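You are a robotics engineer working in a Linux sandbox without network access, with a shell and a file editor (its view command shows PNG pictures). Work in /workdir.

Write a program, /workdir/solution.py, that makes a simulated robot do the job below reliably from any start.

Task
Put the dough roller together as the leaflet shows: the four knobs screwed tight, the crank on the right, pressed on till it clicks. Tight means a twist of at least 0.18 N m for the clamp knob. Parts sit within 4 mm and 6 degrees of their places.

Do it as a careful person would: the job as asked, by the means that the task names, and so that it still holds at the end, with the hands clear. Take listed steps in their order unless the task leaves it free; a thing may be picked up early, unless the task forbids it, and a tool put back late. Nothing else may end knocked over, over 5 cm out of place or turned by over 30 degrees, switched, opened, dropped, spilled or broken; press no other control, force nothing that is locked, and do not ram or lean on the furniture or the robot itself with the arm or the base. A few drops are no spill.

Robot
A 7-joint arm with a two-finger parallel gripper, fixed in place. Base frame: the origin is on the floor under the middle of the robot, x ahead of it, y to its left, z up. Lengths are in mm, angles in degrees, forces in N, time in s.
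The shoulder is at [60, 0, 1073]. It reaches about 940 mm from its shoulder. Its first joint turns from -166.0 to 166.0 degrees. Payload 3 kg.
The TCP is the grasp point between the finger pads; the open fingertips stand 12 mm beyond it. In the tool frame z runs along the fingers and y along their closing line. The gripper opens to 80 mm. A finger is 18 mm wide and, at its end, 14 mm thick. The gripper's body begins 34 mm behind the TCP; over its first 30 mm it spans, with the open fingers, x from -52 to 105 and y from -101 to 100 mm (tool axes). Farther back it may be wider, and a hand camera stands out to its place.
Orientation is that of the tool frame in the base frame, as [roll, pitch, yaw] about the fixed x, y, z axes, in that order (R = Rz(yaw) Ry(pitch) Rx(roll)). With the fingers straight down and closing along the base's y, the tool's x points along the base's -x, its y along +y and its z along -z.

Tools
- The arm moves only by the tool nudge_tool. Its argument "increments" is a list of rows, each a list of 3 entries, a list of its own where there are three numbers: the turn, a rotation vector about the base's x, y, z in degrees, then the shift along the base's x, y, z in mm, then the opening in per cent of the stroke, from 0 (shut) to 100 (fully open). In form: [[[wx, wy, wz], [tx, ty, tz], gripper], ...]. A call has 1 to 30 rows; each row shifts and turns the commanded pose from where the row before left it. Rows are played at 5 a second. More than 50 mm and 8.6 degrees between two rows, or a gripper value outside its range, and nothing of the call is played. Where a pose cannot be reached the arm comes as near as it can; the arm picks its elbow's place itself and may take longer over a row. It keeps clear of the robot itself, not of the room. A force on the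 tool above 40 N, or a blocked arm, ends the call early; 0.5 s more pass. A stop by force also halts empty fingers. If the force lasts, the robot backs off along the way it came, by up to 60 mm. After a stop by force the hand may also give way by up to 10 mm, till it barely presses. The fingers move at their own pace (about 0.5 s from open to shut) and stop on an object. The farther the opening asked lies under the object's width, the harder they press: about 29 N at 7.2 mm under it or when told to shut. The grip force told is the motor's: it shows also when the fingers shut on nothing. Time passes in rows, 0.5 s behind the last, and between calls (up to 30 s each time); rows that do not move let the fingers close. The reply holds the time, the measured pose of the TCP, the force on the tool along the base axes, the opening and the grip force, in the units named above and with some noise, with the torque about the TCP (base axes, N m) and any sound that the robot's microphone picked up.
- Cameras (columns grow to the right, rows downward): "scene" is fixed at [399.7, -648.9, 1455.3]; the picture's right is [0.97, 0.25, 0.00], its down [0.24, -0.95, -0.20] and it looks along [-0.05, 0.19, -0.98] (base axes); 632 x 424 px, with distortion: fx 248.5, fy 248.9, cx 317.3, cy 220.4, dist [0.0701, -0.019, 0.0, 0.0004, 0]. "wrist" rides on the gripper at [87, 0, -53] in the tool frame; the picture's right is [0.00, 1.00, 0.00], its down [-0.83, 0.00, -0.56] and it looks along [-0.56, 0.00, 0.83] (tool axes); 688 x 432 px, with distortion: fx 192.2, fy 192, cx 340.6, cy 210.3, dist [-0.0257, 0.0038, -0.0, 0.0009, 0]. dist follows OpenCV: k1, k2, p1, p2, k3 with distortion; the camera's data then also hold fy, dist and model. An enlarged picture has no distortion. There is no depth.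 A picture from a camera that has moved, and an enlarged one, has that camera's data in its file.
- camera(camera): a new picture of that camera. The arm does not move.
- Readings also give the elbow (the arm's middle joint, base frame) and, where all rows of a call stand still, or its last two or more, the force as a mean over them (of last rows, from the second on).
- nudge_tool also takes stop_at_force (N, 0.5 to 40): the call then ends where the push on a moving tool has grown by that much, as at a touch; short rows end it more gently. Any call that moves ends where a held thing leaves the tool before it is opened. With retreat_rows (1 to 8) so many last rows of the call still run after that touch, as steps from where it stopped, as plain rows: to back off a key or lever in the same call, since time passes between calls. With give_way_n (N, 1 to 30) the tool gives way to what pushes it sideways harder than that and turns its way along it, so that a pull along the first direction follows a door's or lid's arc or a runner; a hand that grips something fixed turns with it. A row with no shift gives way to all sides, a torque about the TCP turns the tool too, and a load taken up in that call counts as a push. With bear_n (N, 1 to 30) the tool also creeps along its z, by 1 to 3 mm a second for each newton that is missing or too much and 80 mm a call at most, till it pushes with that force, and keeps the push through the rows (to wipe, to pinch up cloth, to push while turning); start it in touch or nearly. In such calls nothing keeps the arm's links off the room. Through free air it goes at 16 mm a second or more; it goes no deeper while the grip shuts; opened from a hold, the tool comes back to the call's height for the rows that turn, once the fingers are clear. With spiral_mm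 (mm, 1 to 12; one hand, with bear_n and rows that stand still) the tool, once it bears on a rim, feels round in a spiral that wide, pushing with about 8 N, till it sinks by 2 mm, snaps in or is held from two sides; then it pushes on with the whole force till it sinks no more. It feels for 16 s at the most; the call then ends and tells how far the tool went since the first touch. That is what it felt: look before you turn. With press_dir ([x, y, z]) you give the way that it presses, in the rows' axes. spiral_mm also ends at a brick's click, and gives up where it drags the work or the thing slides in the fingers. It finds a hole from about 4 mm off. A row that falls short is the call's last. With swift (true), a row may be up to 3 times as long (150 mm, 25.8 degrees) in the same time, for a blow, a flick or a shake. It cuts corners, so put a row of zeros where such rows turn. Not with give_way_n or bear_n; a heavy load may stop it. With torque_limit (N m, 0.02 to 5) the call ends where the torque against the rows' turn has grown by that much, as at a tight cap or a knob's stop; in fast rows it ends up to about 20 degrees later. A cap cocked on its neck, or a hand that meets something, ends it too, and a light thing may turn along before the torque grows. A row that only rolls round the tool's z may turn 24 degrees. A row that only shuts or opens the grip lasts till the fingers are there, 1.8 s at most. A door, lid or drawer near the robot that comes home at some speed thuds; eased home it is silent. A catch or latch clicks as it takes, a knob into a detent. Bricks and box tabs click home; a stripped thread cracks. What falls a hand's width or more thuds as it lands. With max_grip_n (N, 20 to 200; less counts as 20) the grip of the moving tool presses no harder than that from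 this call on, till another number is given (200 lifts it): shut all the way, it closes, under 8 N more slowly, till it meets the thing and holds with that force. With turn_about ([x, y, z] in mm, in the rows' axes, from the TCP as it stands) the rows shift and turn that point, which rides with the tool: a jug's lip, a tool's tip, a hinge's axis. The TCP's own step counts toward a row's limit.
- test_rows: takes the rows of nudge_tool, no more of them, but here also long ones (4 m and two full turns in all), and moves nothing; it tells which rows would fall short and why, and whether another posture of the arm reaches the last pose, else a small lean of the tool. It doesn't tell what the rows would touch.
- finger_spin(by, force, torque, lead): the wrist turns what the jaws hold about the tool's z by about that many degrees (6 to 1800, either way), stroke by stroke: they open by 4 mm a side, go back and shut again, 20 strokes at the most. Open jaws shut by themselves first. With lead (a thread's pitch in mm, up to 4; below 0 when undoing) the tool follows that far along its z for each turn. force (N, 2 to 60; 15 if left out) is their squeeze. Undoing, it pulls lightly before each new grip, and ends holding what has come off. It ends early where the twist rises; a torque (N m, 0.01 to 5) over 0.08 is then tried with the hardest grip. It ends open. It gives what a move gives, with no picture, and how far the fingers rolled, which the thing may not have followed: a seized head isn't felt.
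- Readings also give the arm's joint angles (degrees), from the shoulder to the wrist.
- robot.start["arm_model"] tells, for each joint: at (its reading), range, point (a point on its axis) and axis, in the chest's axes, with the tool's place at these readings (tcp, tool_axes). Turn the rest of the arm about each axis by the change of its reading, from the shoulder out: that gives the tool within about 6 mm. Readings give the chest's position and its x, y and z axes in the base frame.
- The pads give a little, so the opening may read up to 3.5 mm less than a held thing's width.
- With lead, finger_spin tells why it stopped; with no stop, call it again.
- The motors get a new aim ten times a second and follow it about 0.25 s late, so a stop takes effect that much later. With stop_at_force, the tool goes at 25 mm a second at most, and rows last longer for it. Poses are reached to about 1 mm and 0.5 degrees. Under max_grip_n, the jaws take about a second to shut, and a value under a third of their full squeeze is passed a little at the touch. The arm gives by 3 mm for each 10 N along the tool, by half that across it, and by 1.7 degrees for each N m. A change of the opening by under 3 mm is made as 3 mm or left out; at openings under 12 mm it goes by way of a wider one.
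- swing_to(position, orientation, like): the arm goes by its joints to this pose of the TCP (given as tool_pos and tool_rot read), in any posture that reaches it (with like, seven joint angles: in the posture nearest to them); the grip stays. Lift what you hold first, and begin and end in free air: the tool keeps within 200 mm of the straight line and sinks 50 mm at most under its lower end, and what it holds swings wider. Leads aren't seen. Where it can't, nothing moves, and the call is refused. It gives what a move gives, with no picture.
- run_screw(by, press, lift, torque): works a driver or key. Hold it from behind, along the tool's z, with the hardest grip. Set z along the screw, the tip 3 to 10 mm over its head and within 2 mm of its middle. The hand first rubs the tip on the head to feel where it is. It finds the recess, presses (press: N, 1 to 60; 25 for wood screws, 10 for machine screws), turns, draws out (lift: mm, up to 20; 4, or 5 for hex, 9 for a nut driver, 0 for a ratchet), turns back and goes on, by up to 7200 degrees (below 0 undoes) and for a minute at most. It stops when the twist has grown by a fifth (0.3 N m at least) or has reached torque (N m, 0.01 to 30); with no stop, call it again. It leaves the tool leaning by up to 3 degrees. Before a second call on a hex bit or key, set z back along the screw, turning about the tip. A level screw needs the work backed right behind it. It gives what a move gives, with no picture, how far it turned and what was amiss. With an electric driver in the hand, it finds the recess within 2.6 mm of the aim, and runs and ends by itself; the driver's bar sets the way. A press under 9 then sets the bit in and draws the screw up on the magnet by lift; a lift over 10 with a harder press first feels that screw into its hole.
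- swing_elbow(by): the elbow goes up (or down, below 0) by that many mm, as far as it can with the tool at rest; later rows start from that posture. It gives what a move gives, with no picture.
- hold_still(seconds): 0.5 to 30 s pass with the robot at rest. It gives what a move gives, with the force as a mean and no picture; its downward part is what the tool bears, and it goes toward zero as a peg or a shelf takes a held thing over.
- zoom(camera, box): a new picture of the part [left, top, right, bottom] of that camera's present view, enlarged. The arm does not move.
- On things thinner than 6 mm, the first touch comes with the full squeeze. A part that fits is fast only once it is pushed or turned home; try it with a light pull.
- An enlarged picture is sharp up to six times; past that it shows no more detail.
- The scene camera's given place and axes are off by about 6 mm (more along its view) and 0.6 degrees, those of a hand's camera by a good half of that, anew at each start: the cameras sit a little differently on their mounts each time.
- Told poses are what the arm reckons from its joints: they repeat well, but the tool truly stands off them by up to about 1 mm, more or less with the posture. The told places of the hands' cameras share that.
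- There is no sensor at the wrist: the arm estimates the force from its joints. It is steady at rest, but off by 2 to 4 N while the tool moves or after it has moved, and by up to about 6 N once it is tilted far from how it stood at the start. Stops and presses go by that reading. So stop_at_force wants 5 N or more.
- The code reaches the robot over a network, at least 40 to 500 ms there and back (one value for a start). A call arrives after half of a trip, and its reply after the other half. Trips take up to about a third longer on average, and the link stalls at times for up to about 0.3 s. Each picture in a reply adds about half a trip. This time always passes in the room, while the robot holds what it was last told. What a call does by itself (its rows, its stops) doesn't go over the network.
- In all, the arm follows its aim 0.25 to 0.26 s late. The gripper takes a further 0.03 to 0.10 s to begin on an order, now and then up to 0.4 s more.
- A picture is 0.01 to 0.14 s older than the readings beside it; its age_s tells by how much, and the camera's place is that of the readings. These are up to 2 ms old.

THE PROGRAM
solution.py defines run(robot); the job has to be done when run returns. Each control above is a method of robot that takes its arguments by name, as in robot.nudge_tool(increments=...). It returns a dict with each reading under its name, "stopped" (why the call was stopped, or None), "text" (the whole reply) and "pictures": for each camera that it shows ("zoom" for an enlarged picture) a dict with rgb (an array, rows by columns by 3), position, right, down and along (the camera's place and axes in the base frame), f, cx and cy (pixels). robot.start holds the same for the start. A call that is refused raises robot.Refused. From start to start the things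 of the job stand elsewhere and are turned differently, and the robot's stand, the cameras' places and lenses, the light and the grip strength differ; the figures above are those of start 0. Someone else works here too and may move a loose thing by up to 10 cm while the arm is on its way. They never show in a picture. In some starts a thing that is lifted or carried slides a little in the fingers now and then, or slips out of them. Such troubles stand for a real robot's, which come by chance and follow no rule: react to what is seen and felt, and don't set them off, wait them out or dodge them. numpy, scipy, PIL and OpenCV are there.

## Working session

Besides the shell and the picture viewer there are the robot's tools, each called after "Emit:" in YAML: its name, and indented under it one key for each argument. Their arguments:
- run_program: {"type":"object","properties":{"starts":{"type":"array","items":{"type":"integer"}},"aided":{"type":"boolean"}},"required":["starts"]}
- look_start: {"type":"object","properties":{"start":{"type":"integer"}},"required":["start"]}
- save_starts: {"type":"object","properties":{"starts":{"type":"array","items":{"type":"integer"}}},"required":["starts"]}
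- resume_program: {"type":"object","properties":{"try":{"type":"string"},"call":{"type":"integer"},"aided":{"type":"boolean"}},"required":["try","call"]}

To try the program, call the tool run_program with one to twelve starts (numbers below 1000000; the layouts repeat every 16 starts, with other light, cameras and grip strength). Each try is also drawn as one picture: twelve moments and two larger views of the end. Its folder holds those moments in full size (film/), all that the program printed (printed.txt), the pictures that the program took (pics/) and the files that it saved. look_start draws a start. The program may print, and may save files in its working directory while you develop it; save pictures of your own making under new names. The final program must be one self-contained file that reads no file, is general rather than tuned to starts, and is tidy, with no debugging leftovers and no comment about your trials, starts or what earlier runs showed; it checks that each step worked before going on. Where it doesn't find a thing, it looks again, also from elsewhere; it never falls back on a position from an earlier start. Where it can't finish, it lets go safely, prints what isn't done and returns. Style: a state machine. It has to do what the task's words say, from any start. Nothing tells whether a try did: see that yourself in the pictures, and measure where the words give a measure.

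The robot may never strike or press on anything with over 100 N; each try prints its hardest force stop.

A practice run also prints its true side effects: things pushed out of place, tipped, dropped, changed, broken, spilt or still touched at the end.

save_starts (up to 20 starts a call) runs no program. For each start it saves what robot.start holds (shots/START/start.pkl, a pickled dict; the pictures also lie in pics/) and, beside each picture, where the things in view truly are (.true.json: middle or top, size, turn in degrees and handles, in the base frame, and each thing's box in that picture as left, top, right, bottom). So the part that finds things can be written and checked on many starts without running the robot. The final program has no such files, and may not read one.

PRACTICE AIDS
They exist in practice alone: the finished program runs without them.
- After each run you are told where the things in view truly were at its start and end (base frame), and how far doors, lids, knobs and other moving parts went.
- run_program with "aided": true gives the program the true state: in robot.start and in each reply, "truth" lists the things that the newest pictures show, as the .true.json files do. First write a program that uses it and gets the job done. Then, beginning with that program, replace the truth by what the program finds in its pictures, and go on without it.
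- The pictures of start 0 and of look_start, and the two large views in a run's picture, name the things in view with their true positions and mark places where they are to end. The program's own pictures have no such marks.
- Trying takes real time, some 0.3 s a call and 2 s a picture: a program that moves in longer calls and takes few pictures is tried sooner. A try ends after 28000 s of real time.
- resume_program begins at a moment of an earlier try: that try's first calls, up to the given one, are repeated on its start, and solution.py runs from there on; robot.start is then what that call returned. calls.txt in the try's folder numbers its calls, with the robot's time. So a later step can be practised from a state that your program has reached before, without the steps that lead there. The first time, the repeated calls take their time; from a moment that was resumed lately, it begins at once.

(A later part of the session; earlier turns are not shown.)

```bash
cd /workdir && cat src/i_job.py
```

```text
# --------------------------------------------------------------------------
# The job
# --------------------------------------------------------------------------

CLICK_FORCE = 30.0
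TIGHT = 0.26                # N m asked of a knob, with a reserve over the 0.18 that it needs
THREAD_PITCH = 1.25
MAX_SETBACKS = 14           # for one part
STATIONS = (-340, -170, 0, 170, 340)


class Job:
    """A state machine. Each state does one step, checks it and returns the next state, or raises a Setback."""

    def __init__(self, robot):
        self.arm = Arm(robot)
        self.scene = self.pilot = self.plan = None
        self.surveyed = False
        self.shape = None           # the kind of part that is to be fitted next
        self.part = None            # the one that was chosen
        self.grasp = self.insertion = None
        self.views = []             # of the chosen part
        self.failed = []            # tool poses at which taking it didn't work
        self.unchecked = False      # whether the last part on the frame has yet to be found in its place
        self.tight = False          # whether it has been tightened, if it is a knob
        self.setbacks = self.regrips = 0

    def run(self):
        state = self.find_frame
        while state:
            log("STATE", state.__name__, self.arm.reply["t"], cpu())  # dbg
            keep(self, state)  # dbg
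            try:
                state = state()
            except Exception as trouble:
                trace(trouble)  # dbg
                state = None if state == self.give_up else self.retry(self.recover, trouble)
        print(self.report())

    def retry(self, state, reason):
        print(f"Setback: {reason}")
        log("SETBACK", reason)  # dbg
        self.setbacks += 1
        return state if self.setbacks < MAX_SETBACKS else self.give_up

    def report(self):
        if not self.scene:
            return "Not done: the frame wasn't found."
        fitted = Counter(thing.shape for thing in self.scene.fitted[:-1 if self.unchecked else None])
        left = [f"{len(joint.seats) - fitted[shape]} x {shape.name}"
                for shape, joint in JOINTS.items() if fitted[shape] < len(joint.seats)]
        return f"Not done: {', '.join(left)} still to be fitted." if left else "The dough roller is assembled."

    # ---- finding things

    def find_frame(self):
        """Looks down at where the scene camera suggests the frame, else along an arc around the robot."""
        arm = self.arm
        levels = arm.shoulder[2] + np.arange(-420, -170, 40)
        spots = [s.thing.pose[:3, 3] for s in sight_frame(View(arm.whole_picture("scene")), levels)[:2]]
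        spots += [arm.shoulder + 540 * turn(Z, arm.azimuth(arm.tool[:3, 3]) + angle) @ X
                  for angle in (0, 40, 80, -40, -80)]
        height = max(arm.tool[2, 3], arm.shoulder[2])
        for spot in spots:
            T = pose((*spot[:2], height), pointing_down(arm.azimuth(spot), 15))
            q = arm.posture(T)[0]
            if q is not None and arm.swing(T, q):
                view = arm.look()
                for frame, support in sight_frame(view, levels)[:1]:
                    log("frame", frame.pose, support, truly(frame))  # dbg
                    if support.share > 0.4:
                        self.scene = Scene(frame.pose, table_colour([view], frame.pose))
                        self.pilot = Pilot(arm, self.scene)
                        self.plan = self.pilot.plan
                        return self.survey
        self.setbacks += 4
        return self.retry(self.find_frame, "the frame isn't to be seen")

    def survey(self):
        """Finds the leaflet, measures the frame and the camera's mount, and then finds the parts."""
        arm, scene, pilot = self.arm, self.scene, self.pilot
        for aside in (0, 170, -170):
            pilot.station(aside, -25)
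            scene.find_large(LEAFLET, [arm.look()])
            if LEAFLET in scene.around:
                break
        far, near = pilot.overview(STATIONS), pilot.circle_frame()
        frame, correction = rough_calibration(near, scene.frame, scene.table)
        frame, correction = calibrate(near + far, frame, arm.correction @ correction)
        support = edge_support(FRAME, frame, near)
        log("calibrated", frame, correction, support, truly(Thing(FRAME, frame)))  # dbg
        if support.share < 0.5 or support.views < 2:
            self.setbacks += 3
            return self.retry(self.find_frame, "the frame can't be measured")
        scene.frame, scene.table, arm.correction = frame, table_colour(near, frame), correction
        scene.review(far)
        scene.find_large(BOARD, far)
        for k, view in enumerate(far): shot("far", view, scene.everything())  # dbg
        self.surveyed, self.setbacks = True, 0
        return self.next_step

    def next_step(self):
        self.shape = next((shape for shape in JOINTS if self.scene.free_seats(shape)), None)
        if not self.shape:
            return self.finish
        return self.choose if self.candidates() and not self.pilot.lost else self.search

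    def candidates(self):
        return [thing for thing in self.scene.loose if thing.shape is self.shape]

    def search(self):
        """Looks where the part was last known to be, then over the whole table, then around the larger things."""
        scene, pilot = self.scene, self.pilot
        looks = [lambda: pilot.overview(STATIONS), pilot.circle_frame,
                 *(functools.partial(pilot.look_round, scene.around[shape], 300, 60)
                   for shape in (BOARD, CRADLE) if shape in scene.around),
                 lambda: pilot.overview((-560, -450, -255, -85, 85, 255, 450, 560))]
        if pilot.lost:
            below = Thing(pilot.lost.shape, shifted(pilot.lost.pose, (scene.level - lowest(pilot.lost)) * Z))
            looks.insert(0, lambda: pilot.look_round(below, 300, 130))
        pilot.lost = None
        for count, look in enumerate(looks):
            views = look()
            scene.review(views)
            for view in views: shot("search", view, scene.everything())  # dbg
            if self.candidates() and (count or scene.missing(self.shape) <= 0):
                return self.choose
        self.setbacks += 3
        raise Setback(f"no {self.shape.name} is to be seen")

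    def choose(self):
        """Takes a close look at the freest part of the kind needed, and plans how to take it."""
        scene, plan = self.scene, self.plan

        def promise(thing):
            tried = sum(np.linalg.norm(T[:3, 3] - middle(thing)) < 45 for T in self.failed)
            return gap(thing, scene.standing(thing), 30.0) - 40 * tried

        rough = max(self.candidates(), key=promise)
        self.views = self.pilot.look_round(rough, 210, 55)
        scene.review(self.views)
        for view in self.views: shot("near", view, scene.everything())  # dbg
        self.part = min(self.candidates(), key=lambda t: np.linalg.norm(middle(t) - middle(rough)), default=None)
        if not self.part or np.linalg.norm(middle(self.part) - middle(rough)) > 25:
            self.pilot.lost = rough if scene.missing(self.shape) > 0 else None
            raise Setback(f"the {self.shape.name} isn't where it was seen")
        cost, self.grasp = plan.grasp(self.part, plan.insertion, self.failed)
        if not self.grasp and self.regrips < 4:
            cost, self.grasp = plan.grasp(self.part, plan.easing, self.failed)
        if not self.grasp:
            self.failed.append(self.part.pose)
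            raise Setback(f"there is no way to take the {self.shape.name}")
        log("  grasp", cost, self.grasp.grip.tool, self.grasp.grip.width, self.grasp.opening)  # dbg
        return self.pick

    # ---- taking a part

    def pick(self):
        arm, scene, pilot = self.arm, self.scene, self.pilot
        (shape, seen), (grip, opening) = self.part, self.grasp
        arm.grip(opening)
        pilot.travel(drawn_back(seen @ grip.tool, APPROACH), seen @ grip.tool)
        view, others = pilot.look(self.part, 15), scene.standing(self.part)
        now, support = appraise(shape, [seen], [view], stiffness_of((2, 2, 1, 2, 2, 3)), others, least=0.15)
        log("  last look", support, apart(now.pose, seen), truly(self.part), arm.joints)  # dbg
        shot("last", view, [self.part])  # dbg
        if support.share < 0.3 or np.linalg.norm(middle(now) - middle(self.part)) > 3:
            self.failed.append(seen @ grip.tool)
            self.lose_sight(f"the {shape.name} has moved")
        T = fit(shape, seen, [view, *self.views], stiffness_of((1, 1, 1, 1, 1, 1)), others, (1.2, 0.8)) @ grip.tool
        pilot.ensure(arm.line(drawn_back(T, 30), step=20.0, rest=0))
        arm.glide(T, TOUCH)
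        off = apply(inv(T), arm.tool[:3, 3])
        if np.linalg.norm(off) > 3:
            self.failed.append(T)
            self.lose_sight(f"the fingers met something at the {shape.name}")
        arm.grip(0)
        log("  gripped", off, arm.width, "of", grip.width)  # dbg
        if not -4 < arm.width - grip.width < 2.5:
            arm.grip(opening)
            self.failed.append(T)
            self.lose_sight(f"the fingers didn't close on the {shape.name}")
        scene.forget(self.part)
        pilot.held, pilot.width = Thing(shape, shifted(inv(grip.tool), -off * (1, 0, 1))), grip.width
        return self.lift

    def lose_sight(self, reason):
        """Calls it a setback that the chosen part isn't as it was seen."""
        self.pilot.lost = self.part
        raise Setback(reason)

    def lift(self):
        arm, pilot = self.arm, self.pilot
        start = arm.aim
        self.failed.append(start)
        pilot.ensure(arm.line(shifted(start, 20 * Z), step=5.0, rest=0, stop_at_force=20))
        pilot.ensure(arm.line(shifted(start, 60 * Z), step=15.0))
        return self.carry

    def carry(self):
        """Sees how the part sits in the fingers, brings it above its place and sees that the frame is there."""
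        arm, scene, pilot, plan = self.arm, self.scene, self.pilot, self.plan
        view = pilot.look(pilot.riders(arm.tool)[1], 15)
        pilot.measure_load(view)
        shot("held", view, view.cover[1:])  # dbg
        cost, self.insertion = plan.insertion(pilot.held, pilot.width)
        if not self.insertion:
            return self.put_down
        log("  insertion", cost, *self.insertion)  # dbg
        T = plan.tool_for(self.insertion.seat, pilot.held, JOINTS[self.shape].mouth + STANDOFF)
        above = scene.level + STUD_TOP + 40 - min(map(lowest, pilot.riders(T)))
        pilot.travel(shifted(T, above * Z), T, self.insertion.end)
        pilot.watch_frame([pilot.look(scene.machine()[0], 10)])
        return self.align

    def put_down(self):
        """Puts the part down in a free place, so that it can be taken in another way."""
        arm, pilot = self.arm, self.pilot
        self.regrips += 1
        for _ in range(2):
            T = self.plan.resting(pilot.held, pilot.width)[1]
            if T is None:
                raise Setback(f"there is no place to put the {self.shape.name} down")
            pilot.travel(shifted(T, 35 * Z), T)
            before = pilot.held
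            pilot.measure_load(pilot.look(pilot.riders(arm.tool)[1], 15))
            if apart(pilot.held.pose, before.pose)[1] < 4:
                break
        arm.line(shifted(arm.aim, -40 * Z), step=2.0, stop_at_force=6)
        pilot.check_load()
        self.scene.loose.append(pilot.let_go())
        pilot.back_off()
        return self.next_step

    # ---- fitting it

    def align(self):
        """Lines the part up with its place, looking at it until it stays still in the fingers."""
        arm, pilot, plan = self.arm, self.pilot, self.plan
        out = JOINTS[self.shape].mouth + STANDOFF
        for _ in range(5):
            pilot.travel(self.tool_at(out), self.insertion.end)
            view = pilot.look(pilot.riders(arm.tool)[1], 25)
            pilot.measure_load(view)
            shot("align", view, [*self.scene.machine(), view.cover[1]])  # dbg
            self.insertion = plan.insertion(pilot.held, pilot.width, self.insertion.seat)[1]
            if not self.insertion:
                raise Setback(f"the {self.shape.name} has turned in the fingers")
            mm, degrees = apart(self.tool_at(out), arm.tool)
            if mm < 2.5 and degrees < 3:
                pilot.ensure(arm.line(self.tool_at(out), rest=0))
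                return {KNOB: self.start_thread, TALL: self.slide_on, TOP: self.slide_on}.get(self.shape, self.insert)
        raise Setback(f"the {self.shape.name} doesn't stay still in the fingers")

    def tool_at(self, out):
        return self.plan.tool_for(self.insertion.seat, self.pilot.held, out)

    def way_out(self):
        return self.scene.frame[:3, :3] @ JOINTS[self.shape].way

    def how_far_out(self):
        return (self.arm.tool - self.tool_at(0))[:3, 3] @ self.way_out()

    def insert(self):
        """Lays a roller into its bearings, or slips the crank's socket over the shaft's end."""
        arm, pilot, joint = self.arm, self.pilot, JOINTS[self.shape]
        arm.glide(self.tool_at(joint.mouth - 8), TOUCH, step=2.0)
        pilot.check_load()
        log("  entered", self.how_far_out() - joint.mouth, arm.reply["contact_force"], arm.reply["stopped"])  # dbg
        if arm.reply["stopped"] and self.how_far_out() > joint.mouth - 4:
            return self.withdraw(f"the {self.shape.name} didn't go in")
        if self.shape is CRANK:
            return self.click_on
        arm.line(shifted(arm.aim, (-1.5 - self.how_far_out()) * Z), step=5.0, stop_at_force=TOUCH + 3)
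        pilot.check_load()
        log("  down", self.how_far_out(), arm.reply["contact_force"], arm.reply["stopped"])  # dbg
        if self.how_far_out() > 3.5:
            return self.withdraw(f"the {self.shape.name} didn't sink into its bearings")
        return self.release

    def slide_on(self):
        """Lowers a block along its studs, as far as the fingers have room."""
        arm, joint = self.arm, JOINTS[self.shape]
        arm.glide(self.tool_at(joint.mouth - 4), TOUCH, step=2.0)
        log("  entered", self.how_far_out() - joint.mouth, arm.reply["contact_force"], arm.reply["stopped"])  # dbg
        arm.lower(self.tool_at(self.insertion.depth - 1.5)[2, 3])
        self.pilot.check_load()
        if self.how_far_out() > joint.mouth - 4:
            return self.withdraw(f"the {self.shape.name} didn't go onto the studs")
        return self.release

    def withdraw(self, reason):
        """Takes the part back out of its place and calls that a setback; if it holds fast, lets it be."""
        self.arm.relax()
        far = JOINTS[self.shape].mouth + STANDOFF - self.how_far_out()
        if self.arm.line(shifted(self.arm.aim, far * self.way_out()), step=2.0, stop_at_force=14):
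            raise Setback(reason)
        self.pilot.check_load()
        return self.release

    def start_thread(self):
        """Presses the knob lightly onto its stud, turns it, and tries with a light pull whether it has caught."""
        arm, pilot, joint = self.arm, self.pilot, JOINTS[KNOB]
        arm.glide(self.tool_at(joint.mouth - 3), 25, step=1.0)
        log("  pressed", self.how_far_out() - joint.mouth, (arm.tool - arm.aim)[:3, 3], arm.reply["contact_force"], arm.reply["stopped"])  # dbg
        arm.relax((1, 1, 0))
        pilot.ensure(arm.arc(middle(pilot.riders(arm.tool)[1]), Z, -joint.twist))
        pressed = arm.tool
        log("  turned", self.how_far_out() - joint.mouth, (arm.tool - arm.aim)[:3, 3], arm.reply["contact_force"])  # dbg
        pilot.ensure(arm.line(shifted(arm.aim, (pressed - arm.aim)[:3, 3] + 3 * Z), step=1.0, rest=2))
        log("  pulled", (arm.tool - pressed)[2, 3], arm.reply["contact_force"])  # dbg
        if arm.tool[2, 3] - pressed[2, 3] > 1.3:
            return self.withdraw("the knob didn't catch the thread")
        return self.release

    def click_on(self):
        arm, way = self.arm, self.way_out()
        for _ in range(12):
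            free = arm.line(shifted(arm.aim, -2 * way), step=1.0, stop_at_force=CLICK_FORCE)
            log("  push", self.how_far_out(), np.dot(arm.reply["contact_force"], way), arm.reply["stopped"], arm.heard("snap", "click"))  # dbg
            if arm.heard("snap", "click"):
                return self.release
            self.pilot.check_load()
            if not free or np.dot(arm.reply["contact_force"], way) > CLICK_FORCE:
                break
        return self.withdraw("the crank didn't click")

    def release(self):
        self.arm.relax()
        self.leave_on_frame(self.pilot.let_go())
        if self.shape is KNOB:
            return self.tighten
        self.pilot.back_off()
        return self.check

    def leave_on_frame(self, part):
        self.scene.fitted.append(Thing(part.shape, inv(self.scene.frame) @ part.pose))
        self.unchecked, self.tight = True, False

    def tighten(self):
        """Takes the knob squarely from above and screws it down until the twist is reached twice."""
        arm, scene, pilot = self.arm, self.scene, self.pilot
        low = apply(scene.frame, self.insertion.seat[:3, 3] + 6 * Z)
        point = low + max(0, scene.fitted[-1].pose[2, 3] - self.insertion.seat[2, 3]) * Z
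        T = min((pose(point, pointing_down(heading(-arm.tool[:3, 0]) + yaw)) for yaw in range(0, 360, 30)),
                key=lambda T: self.plan.effort(T) + apart(T, arm.tool)[1] / 20)
        if np.any(np.greater(apart(T, arm.tool), (5, 6))):
            pilot.get_clear()
            arm.grip(38)
            pilot.travel(drawn_back(T, 40))
        if not arm.glide(T, TOUCH):
            raise Setback("the fingers met something at the knob")
        if QUICK and len(scene.free_seats(KNOB)) < 3: pilot.back_off(); scene.fitted.pop(); return self.done(self.insertion.seat)  # dbg
        reached = 0
        for _ in range(5):
            arm.spin(by=1800 if not reached else 90, force=20, torque=TIGHT - 0.03 * reached, lead=THREAD_PITCH)
            log("  spun", arm.reply.get("fingers rolled"), arm.tool[:3, 3] - low, arm.reply["stopped"])  # dbg
            reached = reached + 1 if "twist" in (arm.reply["stopped"] or "") else 0
            if reached == 2:
                break
            pilot.ensure(arm.line(pose((*low[:2], max(low[2], arm.tool[2, 3])), arm.tool[:3, :3])))
        self.tight = reached == 2
        pilot.ensure(arm.line(drawn_back(arm.tool, 45), step=15.0, rest=0))
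        return self.check

    def examine(self, seat, views):
        """Finds the last part at or near its seat: the sighting, its offset in the frame's axes and its slant."""
        scene, shape = self.scene, self.shape
        if shape is CRANK:
            starts = [pose(seat[:3, 3], R) for R in rolls(X, seat[:3, :3], 6)]
        elif shape in ROLLERS:
            starts = [seat] + [shifted(seat, (0, y, 6)) for y in (-14, -7, 7, 14)]
        else:
            starts = [shifted(seat, out * Z) for out in np.arange(0, JOINTS[shape].mouth + 3, 3.5)]
        stiffness = stiffness_of((2, 2, 3, 5 if shape is CRANK else 3, 2, 2), scene.frame[:3, :3])
        others = scene.machine()[:-1] + scene.loose
        sighting = appraise(shape, [scene.frame @ T for T in starts], views, stiffness, others, least=0.2)
        T, axis = inv(scene.frame) @ sighting.thing.pose, X if shape in ROLLERS else Z
        log("  examined", shape.name, sighting.support, T[:3, 3] - seat[:3, 3], angle_between(T[:3, :3] @ axis, seat[:3, :3] @ axis), truly(sighting.thing))  # dbg
        for view in views: shot("check", view, [*others, sighting.thing])  # dbg
        return sighting, T[:3, 3] - seat[:3, 3], angle_between(T[:3, :3] @ axis, seat[:3, :3] @ axis)

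    def check(self):
        """Looks whether the part sits in its place."""
        scene, pilot, seat = self.scene, self.pilot, self.insertion.seat
        views = pilot.look_round(scene.machine()[-1], 210, 50)
        pilot.watch_frame(views)
        (part, support), off, slant = self.examine(seat, views)
        expected = scene.machine()[-1]
        scene.fitted.pop()
        self.unchecked = False
        if support.share < 0.35:
            pilot.lost, self.insertion = expected, None
            raise Setback(f"the {self.shape.name} isn't in its place")
        if np.all(np.abs(off) < (3.5, 2.5, 4.5 if self.shape in (TALL, TOP) else 3)) and slant < 5 and (self.tight or self.shape is not KNOB):
            return self.done(inv(scene.frame) @ part.pose if self.shape is CRANK else seat)
        if self.shape in (TALL, TOP, KNOB) and np.linalg.norm(off[:2]) < 4 and self.regrips < 3:
            self.leave_on_frame(part)
            self.regrips += 1
            return self.retry(self.tighten if self.shape is KNOB else self.press, f"the {self.shape.name} isn't home")
        scene.loose.append(part)
        self.insertion = None
        raise Setback(f"the {self.shape.name} sits badly")

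    def done(self, seat):
        self.scene.fitted.append(Thing(self.shape, seat))
        self.insertion, self.unchecked, self.setbacks, self.regrips = None, False, 0, 0
        self.failed, self.pilot.visited = [], []
        return self.next_step

    def press(self):
        """Works a block that sticks on the studs home with the shut fingertips."""
        arm, scene, pilot = self.arm, self.scene, self.pilot
        seat = self.insertion.seat[:3, 3]
        tip = apply(scene.frame, seat + (4 * np.sign(seat[0]), 0, self.shape.bounds[1, 2] + 12))
        T = min((pose(tip, pointing_down(heading(scene.frame[:3, 1]) + yaw)) for yaw in (0, 180)),
                key=self.plan.effort)
        above = scene.fitted[-1].pose[2, 3] - seat[2] + 15
        arm.grip(0)
        pilot.travel(shifted(T, above * Z))
        arm.lower(T[2, 3] - 1.5)
        pilot.ensure(arm.line(shifted(arm.aim, 45 * Z), step=10.0, rest=0))
        return self.check

    # ---- the end, good or bad

    def recover(self):
        """Gets clear after a setback and takes the work up again."""
        arm, pilot = self.arm, self.pilot
        if not self.surveyed:
            return self.find_frame
        arm.relax()
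        if pilot.held and pilot.holding():
            pilot.ensure(arm.line(shifted(arm.tool, 15 * Z), step=5.0, stop_at_force=20))
            return self.put_down if self.setbacks % 5 == 0 else self.carry
        pilot.check_load()
        if pilot.lost and self.insertion and self.left_at_seat(pilot.lost):
            self.leave_on_frame(pilot.lost)
            pilot.lost = None
        pilot.get_clear()
        return self.check if self.unchecked else self.next_step

    def left_at_seat(self, part):
        """Whether a part left the fingers so near its seat that it may have landed there."""
        off = (inv(self.scene.frame) @ part.pose - self.insertion.seat)[:3, 3]
        return part.shape is not CRANK and np.linalg.norm(off[:2]) < 8 and not self.unchecked

    def finish(self):
        self.pilot.station(0, 10)
        return None

    def give_up(self):
        """Puts down what it holds and takes the hand away."""
        pilot = self.pilot
        if pilot:
            self.arm.relax()
            if pilot.held and pilot.holding():
                self.put_down()
            pilot.held = None
            pilot.get_clear()
            pilot.station(0, 10)
        return None


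def run(robot):
    Job(robot).run()
```

```bash
cd /workdir && cat src/e_arm.py src/f_scene.py
```

```text
# --------------------------------------------------------------------------
# The arm
# --------------------------------------------------------------------------

UPPER_ARM, LOWER_ARM = np.array([82.5, 0, 316]), np.array([-82.5, 0, 384])
WRIST_TO_TCP = np.array([-88.0, 0, 207])
STROKE = 80.0
TOUCH = 9.0                             # N at which a careful move stops
STILL = (np.zeros(3), np.zeros(3))      # a row that doesn't move


def pointing_down(yaw, tilt=0.0):
    """Tool axes with the camera looking towards yaw; tilt lifts the camera and draws the fingers back."""
    return turn(Z, yaw) @ np.diag([-1.0, 1, -1]) @ turn(Y, tilt)


class Arm:
    def __init__(self, robot):
        self.robot = robot
        model = robot.start["arm_model"]
        self.shoulder = np.add(robot.start["chest position"], model["point"][0])
        self.limits = np.array(model["range"])
        self.lens, self.correction = robot.start["pictures"]["wrist"], np.eye(4)
        self.wait(0.5)
        self.aim, self.opening = self.tool, self.width
        self.mount = inv(self.tool) @ camera_pose(self.whole_picture("wrist"))

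    def take(self, reply):
        self.reply = reply
        self.tool = pose(reply["tool_pos"], Rotation.from_euler("xyz", reply["tool_rot"], degrees=True).as_matrix())
        self.joints, self.width = np.array(reply["joint angles"]), reply["gripper_width"]
        return not reply["stopped"]

    def azimuth(self, p):
        return heading(p - self.shoulder)

    def links(self, q):
        """The forearm and the tool's pose at these joint angles."""
        R = turn(Z, q[0]) @ turn(Y, q[1]) @ turn(Z, q[2])
        wrist = self.shoulder + R @ UPPER_ARM + R @ turn(Y, q[3]) @ LOWER_ARM
        forearm = pose(wrist, R @ turn(Y, q[3]) @ turn(Z, q[4]))
        return Thing(FOREARM, forearm), forearm @ pose(R=turn(Y, q[5])) @ pose(WRIST_TO_TCP, turn(Z, q[6]))

    def postures(self, T):
        """The joint angles that reach a tool pose, one row for each posture, and how awkward each is."""
        q7 = np.radians(np.tile(np.arange(self.limits[6, 0] + 6, self.limits[6, 1] - 5, 4.0), 2))
        branch = np.repeat([1, -1], len(q7) // 2)
        c, s, z6 = np.cos(q7)[:, None], np.sin(q7)[:, None], T[:3, 2]
        x6, y6 = c * T[:3, 0] - s * T[:3, 1], s * T[:3, 0] + c * T[:3, 1]
        d = T[:3, 3] - WRIST_TO_TCP[2] * z6 - WRIST_TO_TCP[0] * x6 - self.shoulder
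        a, b = np.linalg.norm(UPPER_ARM), np.linalg.norm(LOWER_ARM)
        bend = ((d * d).sum(1) - a * a - b * b) / (2 * a * b)
        if bend.min() > 0.98:
            return np.zeros((0, 7)), np.zeros(0)
        q4 = np.arccos(np.clip(bend, -1, 1)) + np.radians(angle_between(UPPER_ARM, LOWER_ARM))
        c, s = np.cos(q4), np.sin(q4)
        vx = c * UPPER_ARM[0] - s * UPPER_ARM[2] + LOWER_ARM[0]
        vz = s * UPPER_ARM[0] + c * UPPER_ARM[2] + LOWER_ARM[2]
        dx, dz = (d * x6).sum(1), d @ z6
        lean = vz / np.hypot(dx, dz)
        q6 = np.arctan2(-dx, dz) + branch * np.arccos(np.clip(lean, -1, 1))
        z4 = np.cos(q6)[:, None] * z6 - np.sin(q6)[:, None] * x6
        x4 = (d - vz[:, None] * z4) / vx[:, None]
        y4 = np.cross(z4, x4)
        q5 = np.arctan2(-(y6 * x4).sum(1), (y6 * y4).sum(1))
        z3 = c[:, None] * z4 - s[:, None] * x4
        ahead = np.where((z3[:, :2] * d[:, :2]).sum(1) >= 0, 1, -1)
        q1, q2 = np.arctan2(ahead * z3[:, 1], ahead * z3[:, 0]), ahead * np.arccos(np.clip(z3[:, 2], -1, 1))
        y2 = np.c_[-np.sin(q1), np.cos(q1), 0 * q1]
        q3 = np.arctan2((np.cross(y2, y4) * z3).sum(1), (y2 * y4).sum(1))
        q = np.degrees(np.c_[q1, q2, q3, q4, q5, (q6 + np.pi / 2) % (2 * np.pi) - np.pi / 2, q7])
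        room = np.minimum(q - self.limits[:, 0], self.limits[:, 1] - q)
        room[:, 3] = np.minimum(room[:, 3], q[:, 3] - 33)
        cost = (np.clip(1 - room / 25, 0, None) ** 2).sum(1) * 3 + (q[:, 2] / 70) ** 2 + (q[:, 4] / 120) ** 2
        possible = (bend <= 0.98) & (np.abs(lean) <= 1) & (room.min(1) >= 5) & (y4[:, 2] ** 2 <= 0.6)
        return q[possible], cost[possible]

    def posture(self, T, near=None):
        """The easiest of the postures, or the nearest to a given one, and its cost; (None, inf) if there is none."""
        q, cost = self.postures(T)
        if not len(q):
            return None, np.inf
        best = np.argmin(cost if near is None else cost + (((q - near) / 12) ** 2).sum(1))
        return q[best], cost[best]

    def wait(self, seconds):
        self.take(self.robot.hold_still(seconds=seconds))

    def play(self, steps, **options):
        """Plays rows of (turn, shift); true if nothing stopped them."""
        stroke = float(np.clip(self.opening / STROKE * 100, 0, 100))
        rows = [[list(map(float, spin)), list(map(float, shift)), stroke] for spin, shift in steps]
        done = self.take(self.robot.nudge_tool(increments=rows, **options))
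        start = self.aim
        for spin, shift in steps:
            self.aim = moved(self.aim, np.r_[shift, np.radians(spin)])
        way = self.aim[:3, 3] - start[:3, 3]
        if not done and "row's line" in self.reply["stopped"] and way.any():
            got = (self.tool[:3, 3] - start[:3, 3]) @ way / (way @ way)
            self.aim = moved(start, got * difference(self.aim, start))
        elif not done or options.keys() & {"give_way_n", "bear_n"}:
            self.aim = self.tool
        return done

    def line(self, T, step=40.0, rest=1, **options):
        """Goes straight to T, by so many mm a row."""
        d = difference(T, self.aim)
        shift, spin = d[:3], np.degrees(d[3:])
        count = int(np.clip(np.ceil(max(np.linalg.norm(shift) / step, np.linalg.norm(spin) / 7)), 1, 30 - rest))
        return self.play([(spin / count, shift / count)] * count + [STILL] * rest, **options)

    def arc(self, point, axis, degrees):
        """Turns the tool about a line."""
        count = int(np.ceil(abs(degrees) / 7.5))
        way = [about(point, turn(axis, angle)) @ self.aim for angle in np.linspace(0, degrees, count + 1)]
        return self.play([(axis * degrees / count, (b - a)[:3, 3]) for a, b in zip(way, way[1:])] + [STILL])

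    def relax(self, along=(1, 1, 1)):
        """Stops pushing, by aiming at where the tool is."""
        self.line(shifted(self.aim, (self.tool - self.aim)[:3, 3] * along))

    def glide(self, T, force, step=4.0):
        """Goes straight to T until a touch; after the first third it makes up for how far it has strayed sideways."""
        way = T[:3, 3] - self.aim[:3, 3]
        if np.linalg.norm(way) > 6:
            if not self.line(shifted(T, -0.65 * way), step, stop_at_force=force):
                return False
            error = self.aim[:3, 3] - self.tool[:3, 3]
            log("  strayed", error, apart(self.aim, self.tool)[1])  # dbg
            T = shifted(T, np.clip(error - unit(way) * (error @ unit(way)), -1, 1))
        return self.line(T, step, stop_at_force=force)

    def feel_round(self):
        """Bears lightly on what is under the tool and slides about in a spiral; true as soon as the tool sinks."""
        level = self.tool[2, 3]
        centre = shifted(self.aim, (level - 1.6 - self.aim[2, 3]) * Z)
        for radius in 0.73 * np.sqrt(np.arange(25)):
            free = self.line(shifted(centre, radius * turn(Z, 280 * radius) @ X), rest=0)
            log("    feel", (self.aim - centre)[:3, 3], (self.tool - centre)[:3, 3], self.reply["contact_force"])  # dbg
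            if not free or self.tool[2, 3] < level - 0.9:
                break
        self.relax()
        return self.tool[2, 3] < level - 0.9

    def lower(self, height):
        """Goes straight down to a height and feels its way past what catches it; true if it gets near there."""
        for _ in range(5):
            self.line(shifted(self.aim, (height - self.aim[2, 3]) * Z), step=5.0, stop_at_force=TOUCH + 2)
            log("  lowered", self.tool[2, 3] - height, self.reply["contact_force"], self.reply["stopped"])  # dbg
            if self.tool[2, 3] < height + 4 or not self.feel_round():
                break
        return self.tool[2, 3] < height + 4

    def swing(self, T, q):
        """Goes to T by the joints; where that is refused, along the same way in rows."""
        angles = Rotation.from_matrix(T[:3, :3]).as_euler("xyz", degrees=True)
        try:
            done = self.take(self.robot.swing_to(position=T[:3, 3].tolist(), orientation=angles.tolist(),
                                                 like=q.tolist()))
        except self.robot.Refused:
            log("swing refused")  # dbg
            way = [self.links(between)[1] for between in self.joint_path(self.joints, q, 25)[1:-1]]
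            return all(self.line(between, rest=0) for between in [*way, T])
        self.aim = T if done else self.tool
        return done

    @staticmethod
    def joint_path(start, end, step):
        span = np.abs((end - start) * (2, 2, 2, 2, 1, 1, 0.7)).max()
        return np.linspace(start, end, int(span / step) + 2)

    def grip(self, opening):
        self.opening = min(opening, STROKE)
        self.play([STILL] * 2)

    def spin(self, **order):
        done = self.take(self.robot.finger_spin(**order))
        self.aim, self.opening = self.tool, self.width
        return done

    def heard(self, *sounds):
        return any(sound in line for line in self.reply["text"].splitlines() if line.startswith("heard")
                   for sound in sounds)

    def whole_picture(self, camera):
        rows, columns = self.robot.start["pictures"][camera]["rgb"].shape[:2]
        return self.robot.zoom(camera=camera, box=[0, 0, columns, rows])["pictures"]["zoom"]

    def look(self, P=None, margin=12.0, held=()):
        """An enlarged picture from the hand's camera that takes in the points P."""
        size = np.array(self.lens["rgb"].shape[1::-1])
        lo, hi = 0 * size, size
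        if P is not None:
            q = apply(inv(self.tool @ self.mount @ self.correction), P)
            depth = np.maximum(q[:, 2:], 20)
            uv = self.lens["f"] * q[:, :2] / depth
            uv *= 1 + self.lens["dist"][0] * np.minimum((uv ** 2).sum(1, keepdims=True) / self.lens["f"] ** 2, 4)
            uv += (self.lens["cx"], self.lens["cy"])
            pad = margin * self.lens["f"] / depth
            lo, hi = np.clip((uv - pad).min(0), 0, size), np.clip((uv + pad).max(0), 0, size)
        half = size / 2 * np.clip(((hi - lo) / size).max(), 1 / 6, 1)
        centre = np.clip((lo + hi) / 2, half, size - half)
        box = np.clip(np.round(np.r_[centre - half, centre + half]), 0, np.r_[size, size])
        picture = self.robot.zoom(camera="wrist", box=box.astype(int).tolist())["pictures"]["zoom"]
        tool = camera_pose(picture) @ inv(self.mount)
        riders = [Thing(make_hand(round(self.width)), np.eye(4)), *held]
        return View(picture, self.correction, tool, [Thing(shape, tool @ T) for shape, T in riders])


# --------------------------------------------------------------------------
# What is known about the table
# --------------------------------------------------------------------------

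Sighting = namedtuple("Sighting", "thing support")


def flat(mm, degrees, height=0.3):
    """The stiffness of something that stands flat on the table."""
    return stiffness_of((mm, mm, height, 0.002, 0.002, degrees))


def appraise(shape, starts, views, stiffness, others, reaches=(4, 3, 2, 1.2, 0.8, 0.8), least=0.4):
    """The best of the fits from several starts."""
    poses = [fit(shape, T @ phase, views, stiffness, others, reaches) for T in starts for phase in shape.phases]
    return max((Sighting(Thing(shape, T), edge_support(shape, T, views, others, least)) for T in poses),
               key=lambda sighting: sighting.support.merit if sighting.support.views else -np.inf)


def with_twins(thing):
    return [thing.pose] + [thing.pose @ twin for twin in thing.shape.twins]


def sight_frame(view, levels, table=None, likeness=0.4):
    """What may be the frame in a view, the best first."""
    clues = Clues(view, np.mean(levels), table)
    found = [appraise(FRAME, [T], [view], flat(15, 5, 15), (), (8, 6, 5, 4, 3, 2, 1.5, 1))
             for blob in clues.blobs(RED, np.mean(levels), 4000) for _, T in clues.match(FRAME, blob, levels)
             if clues.likeness(FRAME, T)[0] > likeness]
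    return sorted((s for s in found if s.support.views), key=lambda s: -s.support.share)


def table_colour(views, frame):
    P = apply(frame, [(x, y, 0) for x in range(-100, 101, 10) for y in (-110, -100, 100, 110)])
    spots = [sample(log_colour(view.rgb), view.project(P)[0][None])[0][view.shows(P, [Thing(FRAME, frame)])]
             for view in views]
    return np.median(np.vstack(spots), axis=0)


def rough_calibration(views, frame, table):
    """The frame's pose and the camera's offset that explain where the views show the frame."""
    A, b, yaws = [np.c_[0 * np.eye(3), 0.1 * np.eye(3)], np.c_[0.05 * np.eye(3), 0 * np.eye(3)]], [0 * X] * 2, [0]
    for view in views:
        for thing, support in sight_frame(view, frame[2, 3] + np.array([-12, 0, 12]), table)[:1]:
            d = difference(thing.pose, frame)
            if support.share > 0.45 and np.linalg.norm(d[:3]) < 60 and abs(d[5]) < 0.2:
                A.append(np.c_[np.eye(3), -view.cam[:3, :3]])
                b.append(d[:3])
                yaws.append(d[5])
    solution = np.linalg.lstsq(np.vstack(A), np.concatenate(b), rcond=None)[0]
    return moved(frame, np.r_[solution[:3], 0, 0, np.median(yaws)]), pose(solution[3:])


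class Scene:
    def __init__(self, frame, table):
        self.frame, self.table = frame, table
        self.fitted = []        # parts on the frame, in the frame's axes
        self.loose = []         # parts that lie about
        self.around = {}        # board, cradle and leaflet by their shapes

    @property
    def level(self):
        return self.frame[2, 3]

    def machine(self):
        return [Thing(FRAME, self.frame)] + [Thing(shape, self.frame @ T) for shape, T in self.fitted]

    def everything(self, but=None):
        return [t for t in [*self.machine(), *self.loose, *self.around.values()] if t is not but]

    def standing(self, but=None):
        """The things that can hide a part."""
        return [t for t in self.everything(but) if t.shape not in (BOARD, CRADLE)]

    def free_seats(self, shape):
        taken = [T[:3, 3] for other, T in self.fitted if other is shape]
        return [seat for seat in JOINTS[shape].seats if all(np.linalg.norm(seat - p) > 20 for p in taken)]

    def missing(self, shape):
        return len(self.free_seats(shape)) - sum(t.shape is shape for t in self.loose)

    def forget(self, thing):
        self.loose = [t for t in self.loose if t is not thing]

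    def near_frame(self, p):
        return np.linalg.norm(p[:2] - self.frame[:2, 3]) < 700

    def follow_frame(self, views, guesses=()):
        """Measures the frame anew, which may have slid; false if the views show that it is somewhere else."""
        def measure(T):
            others = [Thing(shape, T @ seat) for shape, seat in self.fitted] + self.loose
            return appraise(FRAME, [T], views, flat(2, 0.7, 0.01), others, least=0.08)

        frame, support = max(map(measure, [self.frame, *guesses]), key=lambda sighting: sighting.support.share)
        log("  frame", support, difference(frame.pose, self.frame)[[0, 1, 5]] * (1, 1, 57.3), truly(frame))  # dbg
        if support.share > 0.5:
            self.frame = frame.pose
        return support.share > 0.5 or not support.views

    def find_large(self, shape, views):
        """Looks for the board or the leaflet."""
        others = self.standing(self.around.get(shape))
        guesses = []
        for view in views:
            clues = Clues(view, self.level, self.table, others)
            guesses += [(score * (view.project(T[:3, 3] + shape.lift * Z)[1] / view.f) ** 2, T)
                        for blob in clues.blobs(shape.colour, self.level + shape.lift, 12000 if shape is BOARD else 500)
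                        for score, T in clues.match(shape, blob, [self.level])
                        if self.near_frame(T[:3, 3]) and not overlap(Thing(shape, T), others[0], 10)]
        starts = [T for _, T in sorted(guesses, key=lambda guess: -guess[0])[:6]]
        if starts:
            thing, support = appraise(shape, starts, views, flat(15, 6), others, (14, 12, 9, 6, 4, 3, 2, 1), 0.25)
            thing, support = appraise(shape, with_twins(thing), views, flat(4, 2), others, least=0.25)
            log("  large", shape.name, thing.pose, support, truly(thing))  # dbg
            if support.share > 0.35:
                self.around[shape] = thing

    def note_cradle(self):
        """The cradle lies under the rollers."""
        poses = [t.pose for t in self.loose if t.shape in ROLLERS]
        if poses and CRADLE not in self.around:
            x, y, _ = np.mean([T[:3, 3] for T in poses], axis=0)
            self.around[CRADLE] = Thing(CRADLE, pose((x, y, self.level), turn(Z, heading(poses[0][:3, 0]))))

    def judge(self, shape, T, views, others):
        """Fits a loose part from a guess and from its look-alikes."""
        stiffness = stiffness_of((5, 5, 1.5, 3, 3, 8) if shape in ROLLERS else (5, 5, 4, 6, 6, 8))
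        first = appraise(shape, [T], views, stiffness, others)
        if first.support.share < 0.3 or (shape is CRANK and first.support.share > 0.8):
            return first
        return appraise(shape, with_twins(first.thing), views, stiffness, others)

    def accept(self, sightings, clues):
        """Adds the sightings that the pictures bear out, the best first."""
        added = []
        for thing, support in sorted(sightings, key=lambda s: -s.support.merit):
            looks = np.array([c.likeness(*thing) for c in clues])
            colour = looks[:, 0] @ looks[:, 1] / (looks[:, 1].sum() + 1e-6)
            sure = support.share + 0.3 * colour > (0.66 if support.views > 1 else 0.78)
            if (sure and self.missing(thing.shape) > 0 and lowest(thing) > self.level - 7
                    and not any(overlap(thing, other) for other in self.standing())):
                log("  seen", thing.shape.name, thing.pose, support, colour, truly(thing))  # dbg
                self.loose.append(thing)
                added.append(thing)
        for c in clues:
            c.erase(added)
        return added

    def review(self, views):
        """Measures the loose parts anew that the views show, drops those that are gone, looks for the missing."""
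        shown = [t for t in self.loose if edge_support(*t, views, self.standing(t), 0.7).views]
        again = [self.judge(*t, views, self.standing(t)) for t in shown]
        for thing in shown:
            self.forget(thing)
        clues = [Clues(view, self.level, self.table, self.standing()) for view in views]
        self.accept(again, clues)
        for group in ((TALL, TOP, KNOB), ROLLERS, (CRANK,)):
            for c in clues:
                while self.accept([s for shape in group if self.missing(shape) > 0
                                   for s in self.discover(shape, c, views)], clues):
                    pass
        self.note_cradle()
        if BOARD in self.around:
            board, support = appraise(BOARD, with_twins(self.around[BOARD]), views, flat(1.5, 0.7),
                                      self.standing(), least=0.05)
            if support.share > 0.45:
                self.around[BOARD] = board

    def discover(self, shape, clues, views):
        """Sightings of a shape wherever a view shows its colour."""
        height = self.level + 20
        return [self.judge(shape, T, views, self.standing())
                for blob in clues.blobs(shape.colour, height, 1200 if shape in ROLLERS else 70)
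                if len(blob) < 0.3 * clues.maps[0].size and self.near_frame(clues.view.on_plane(blob.mean(0), height)[0])
                for _, T in clues.match(shape, blob, [self.level + 5])[:3]
                if np.all(np.array(clues.likeness(shape, T)) > (-0.3 if shape is TALL else 0.1, 0.4))]
```

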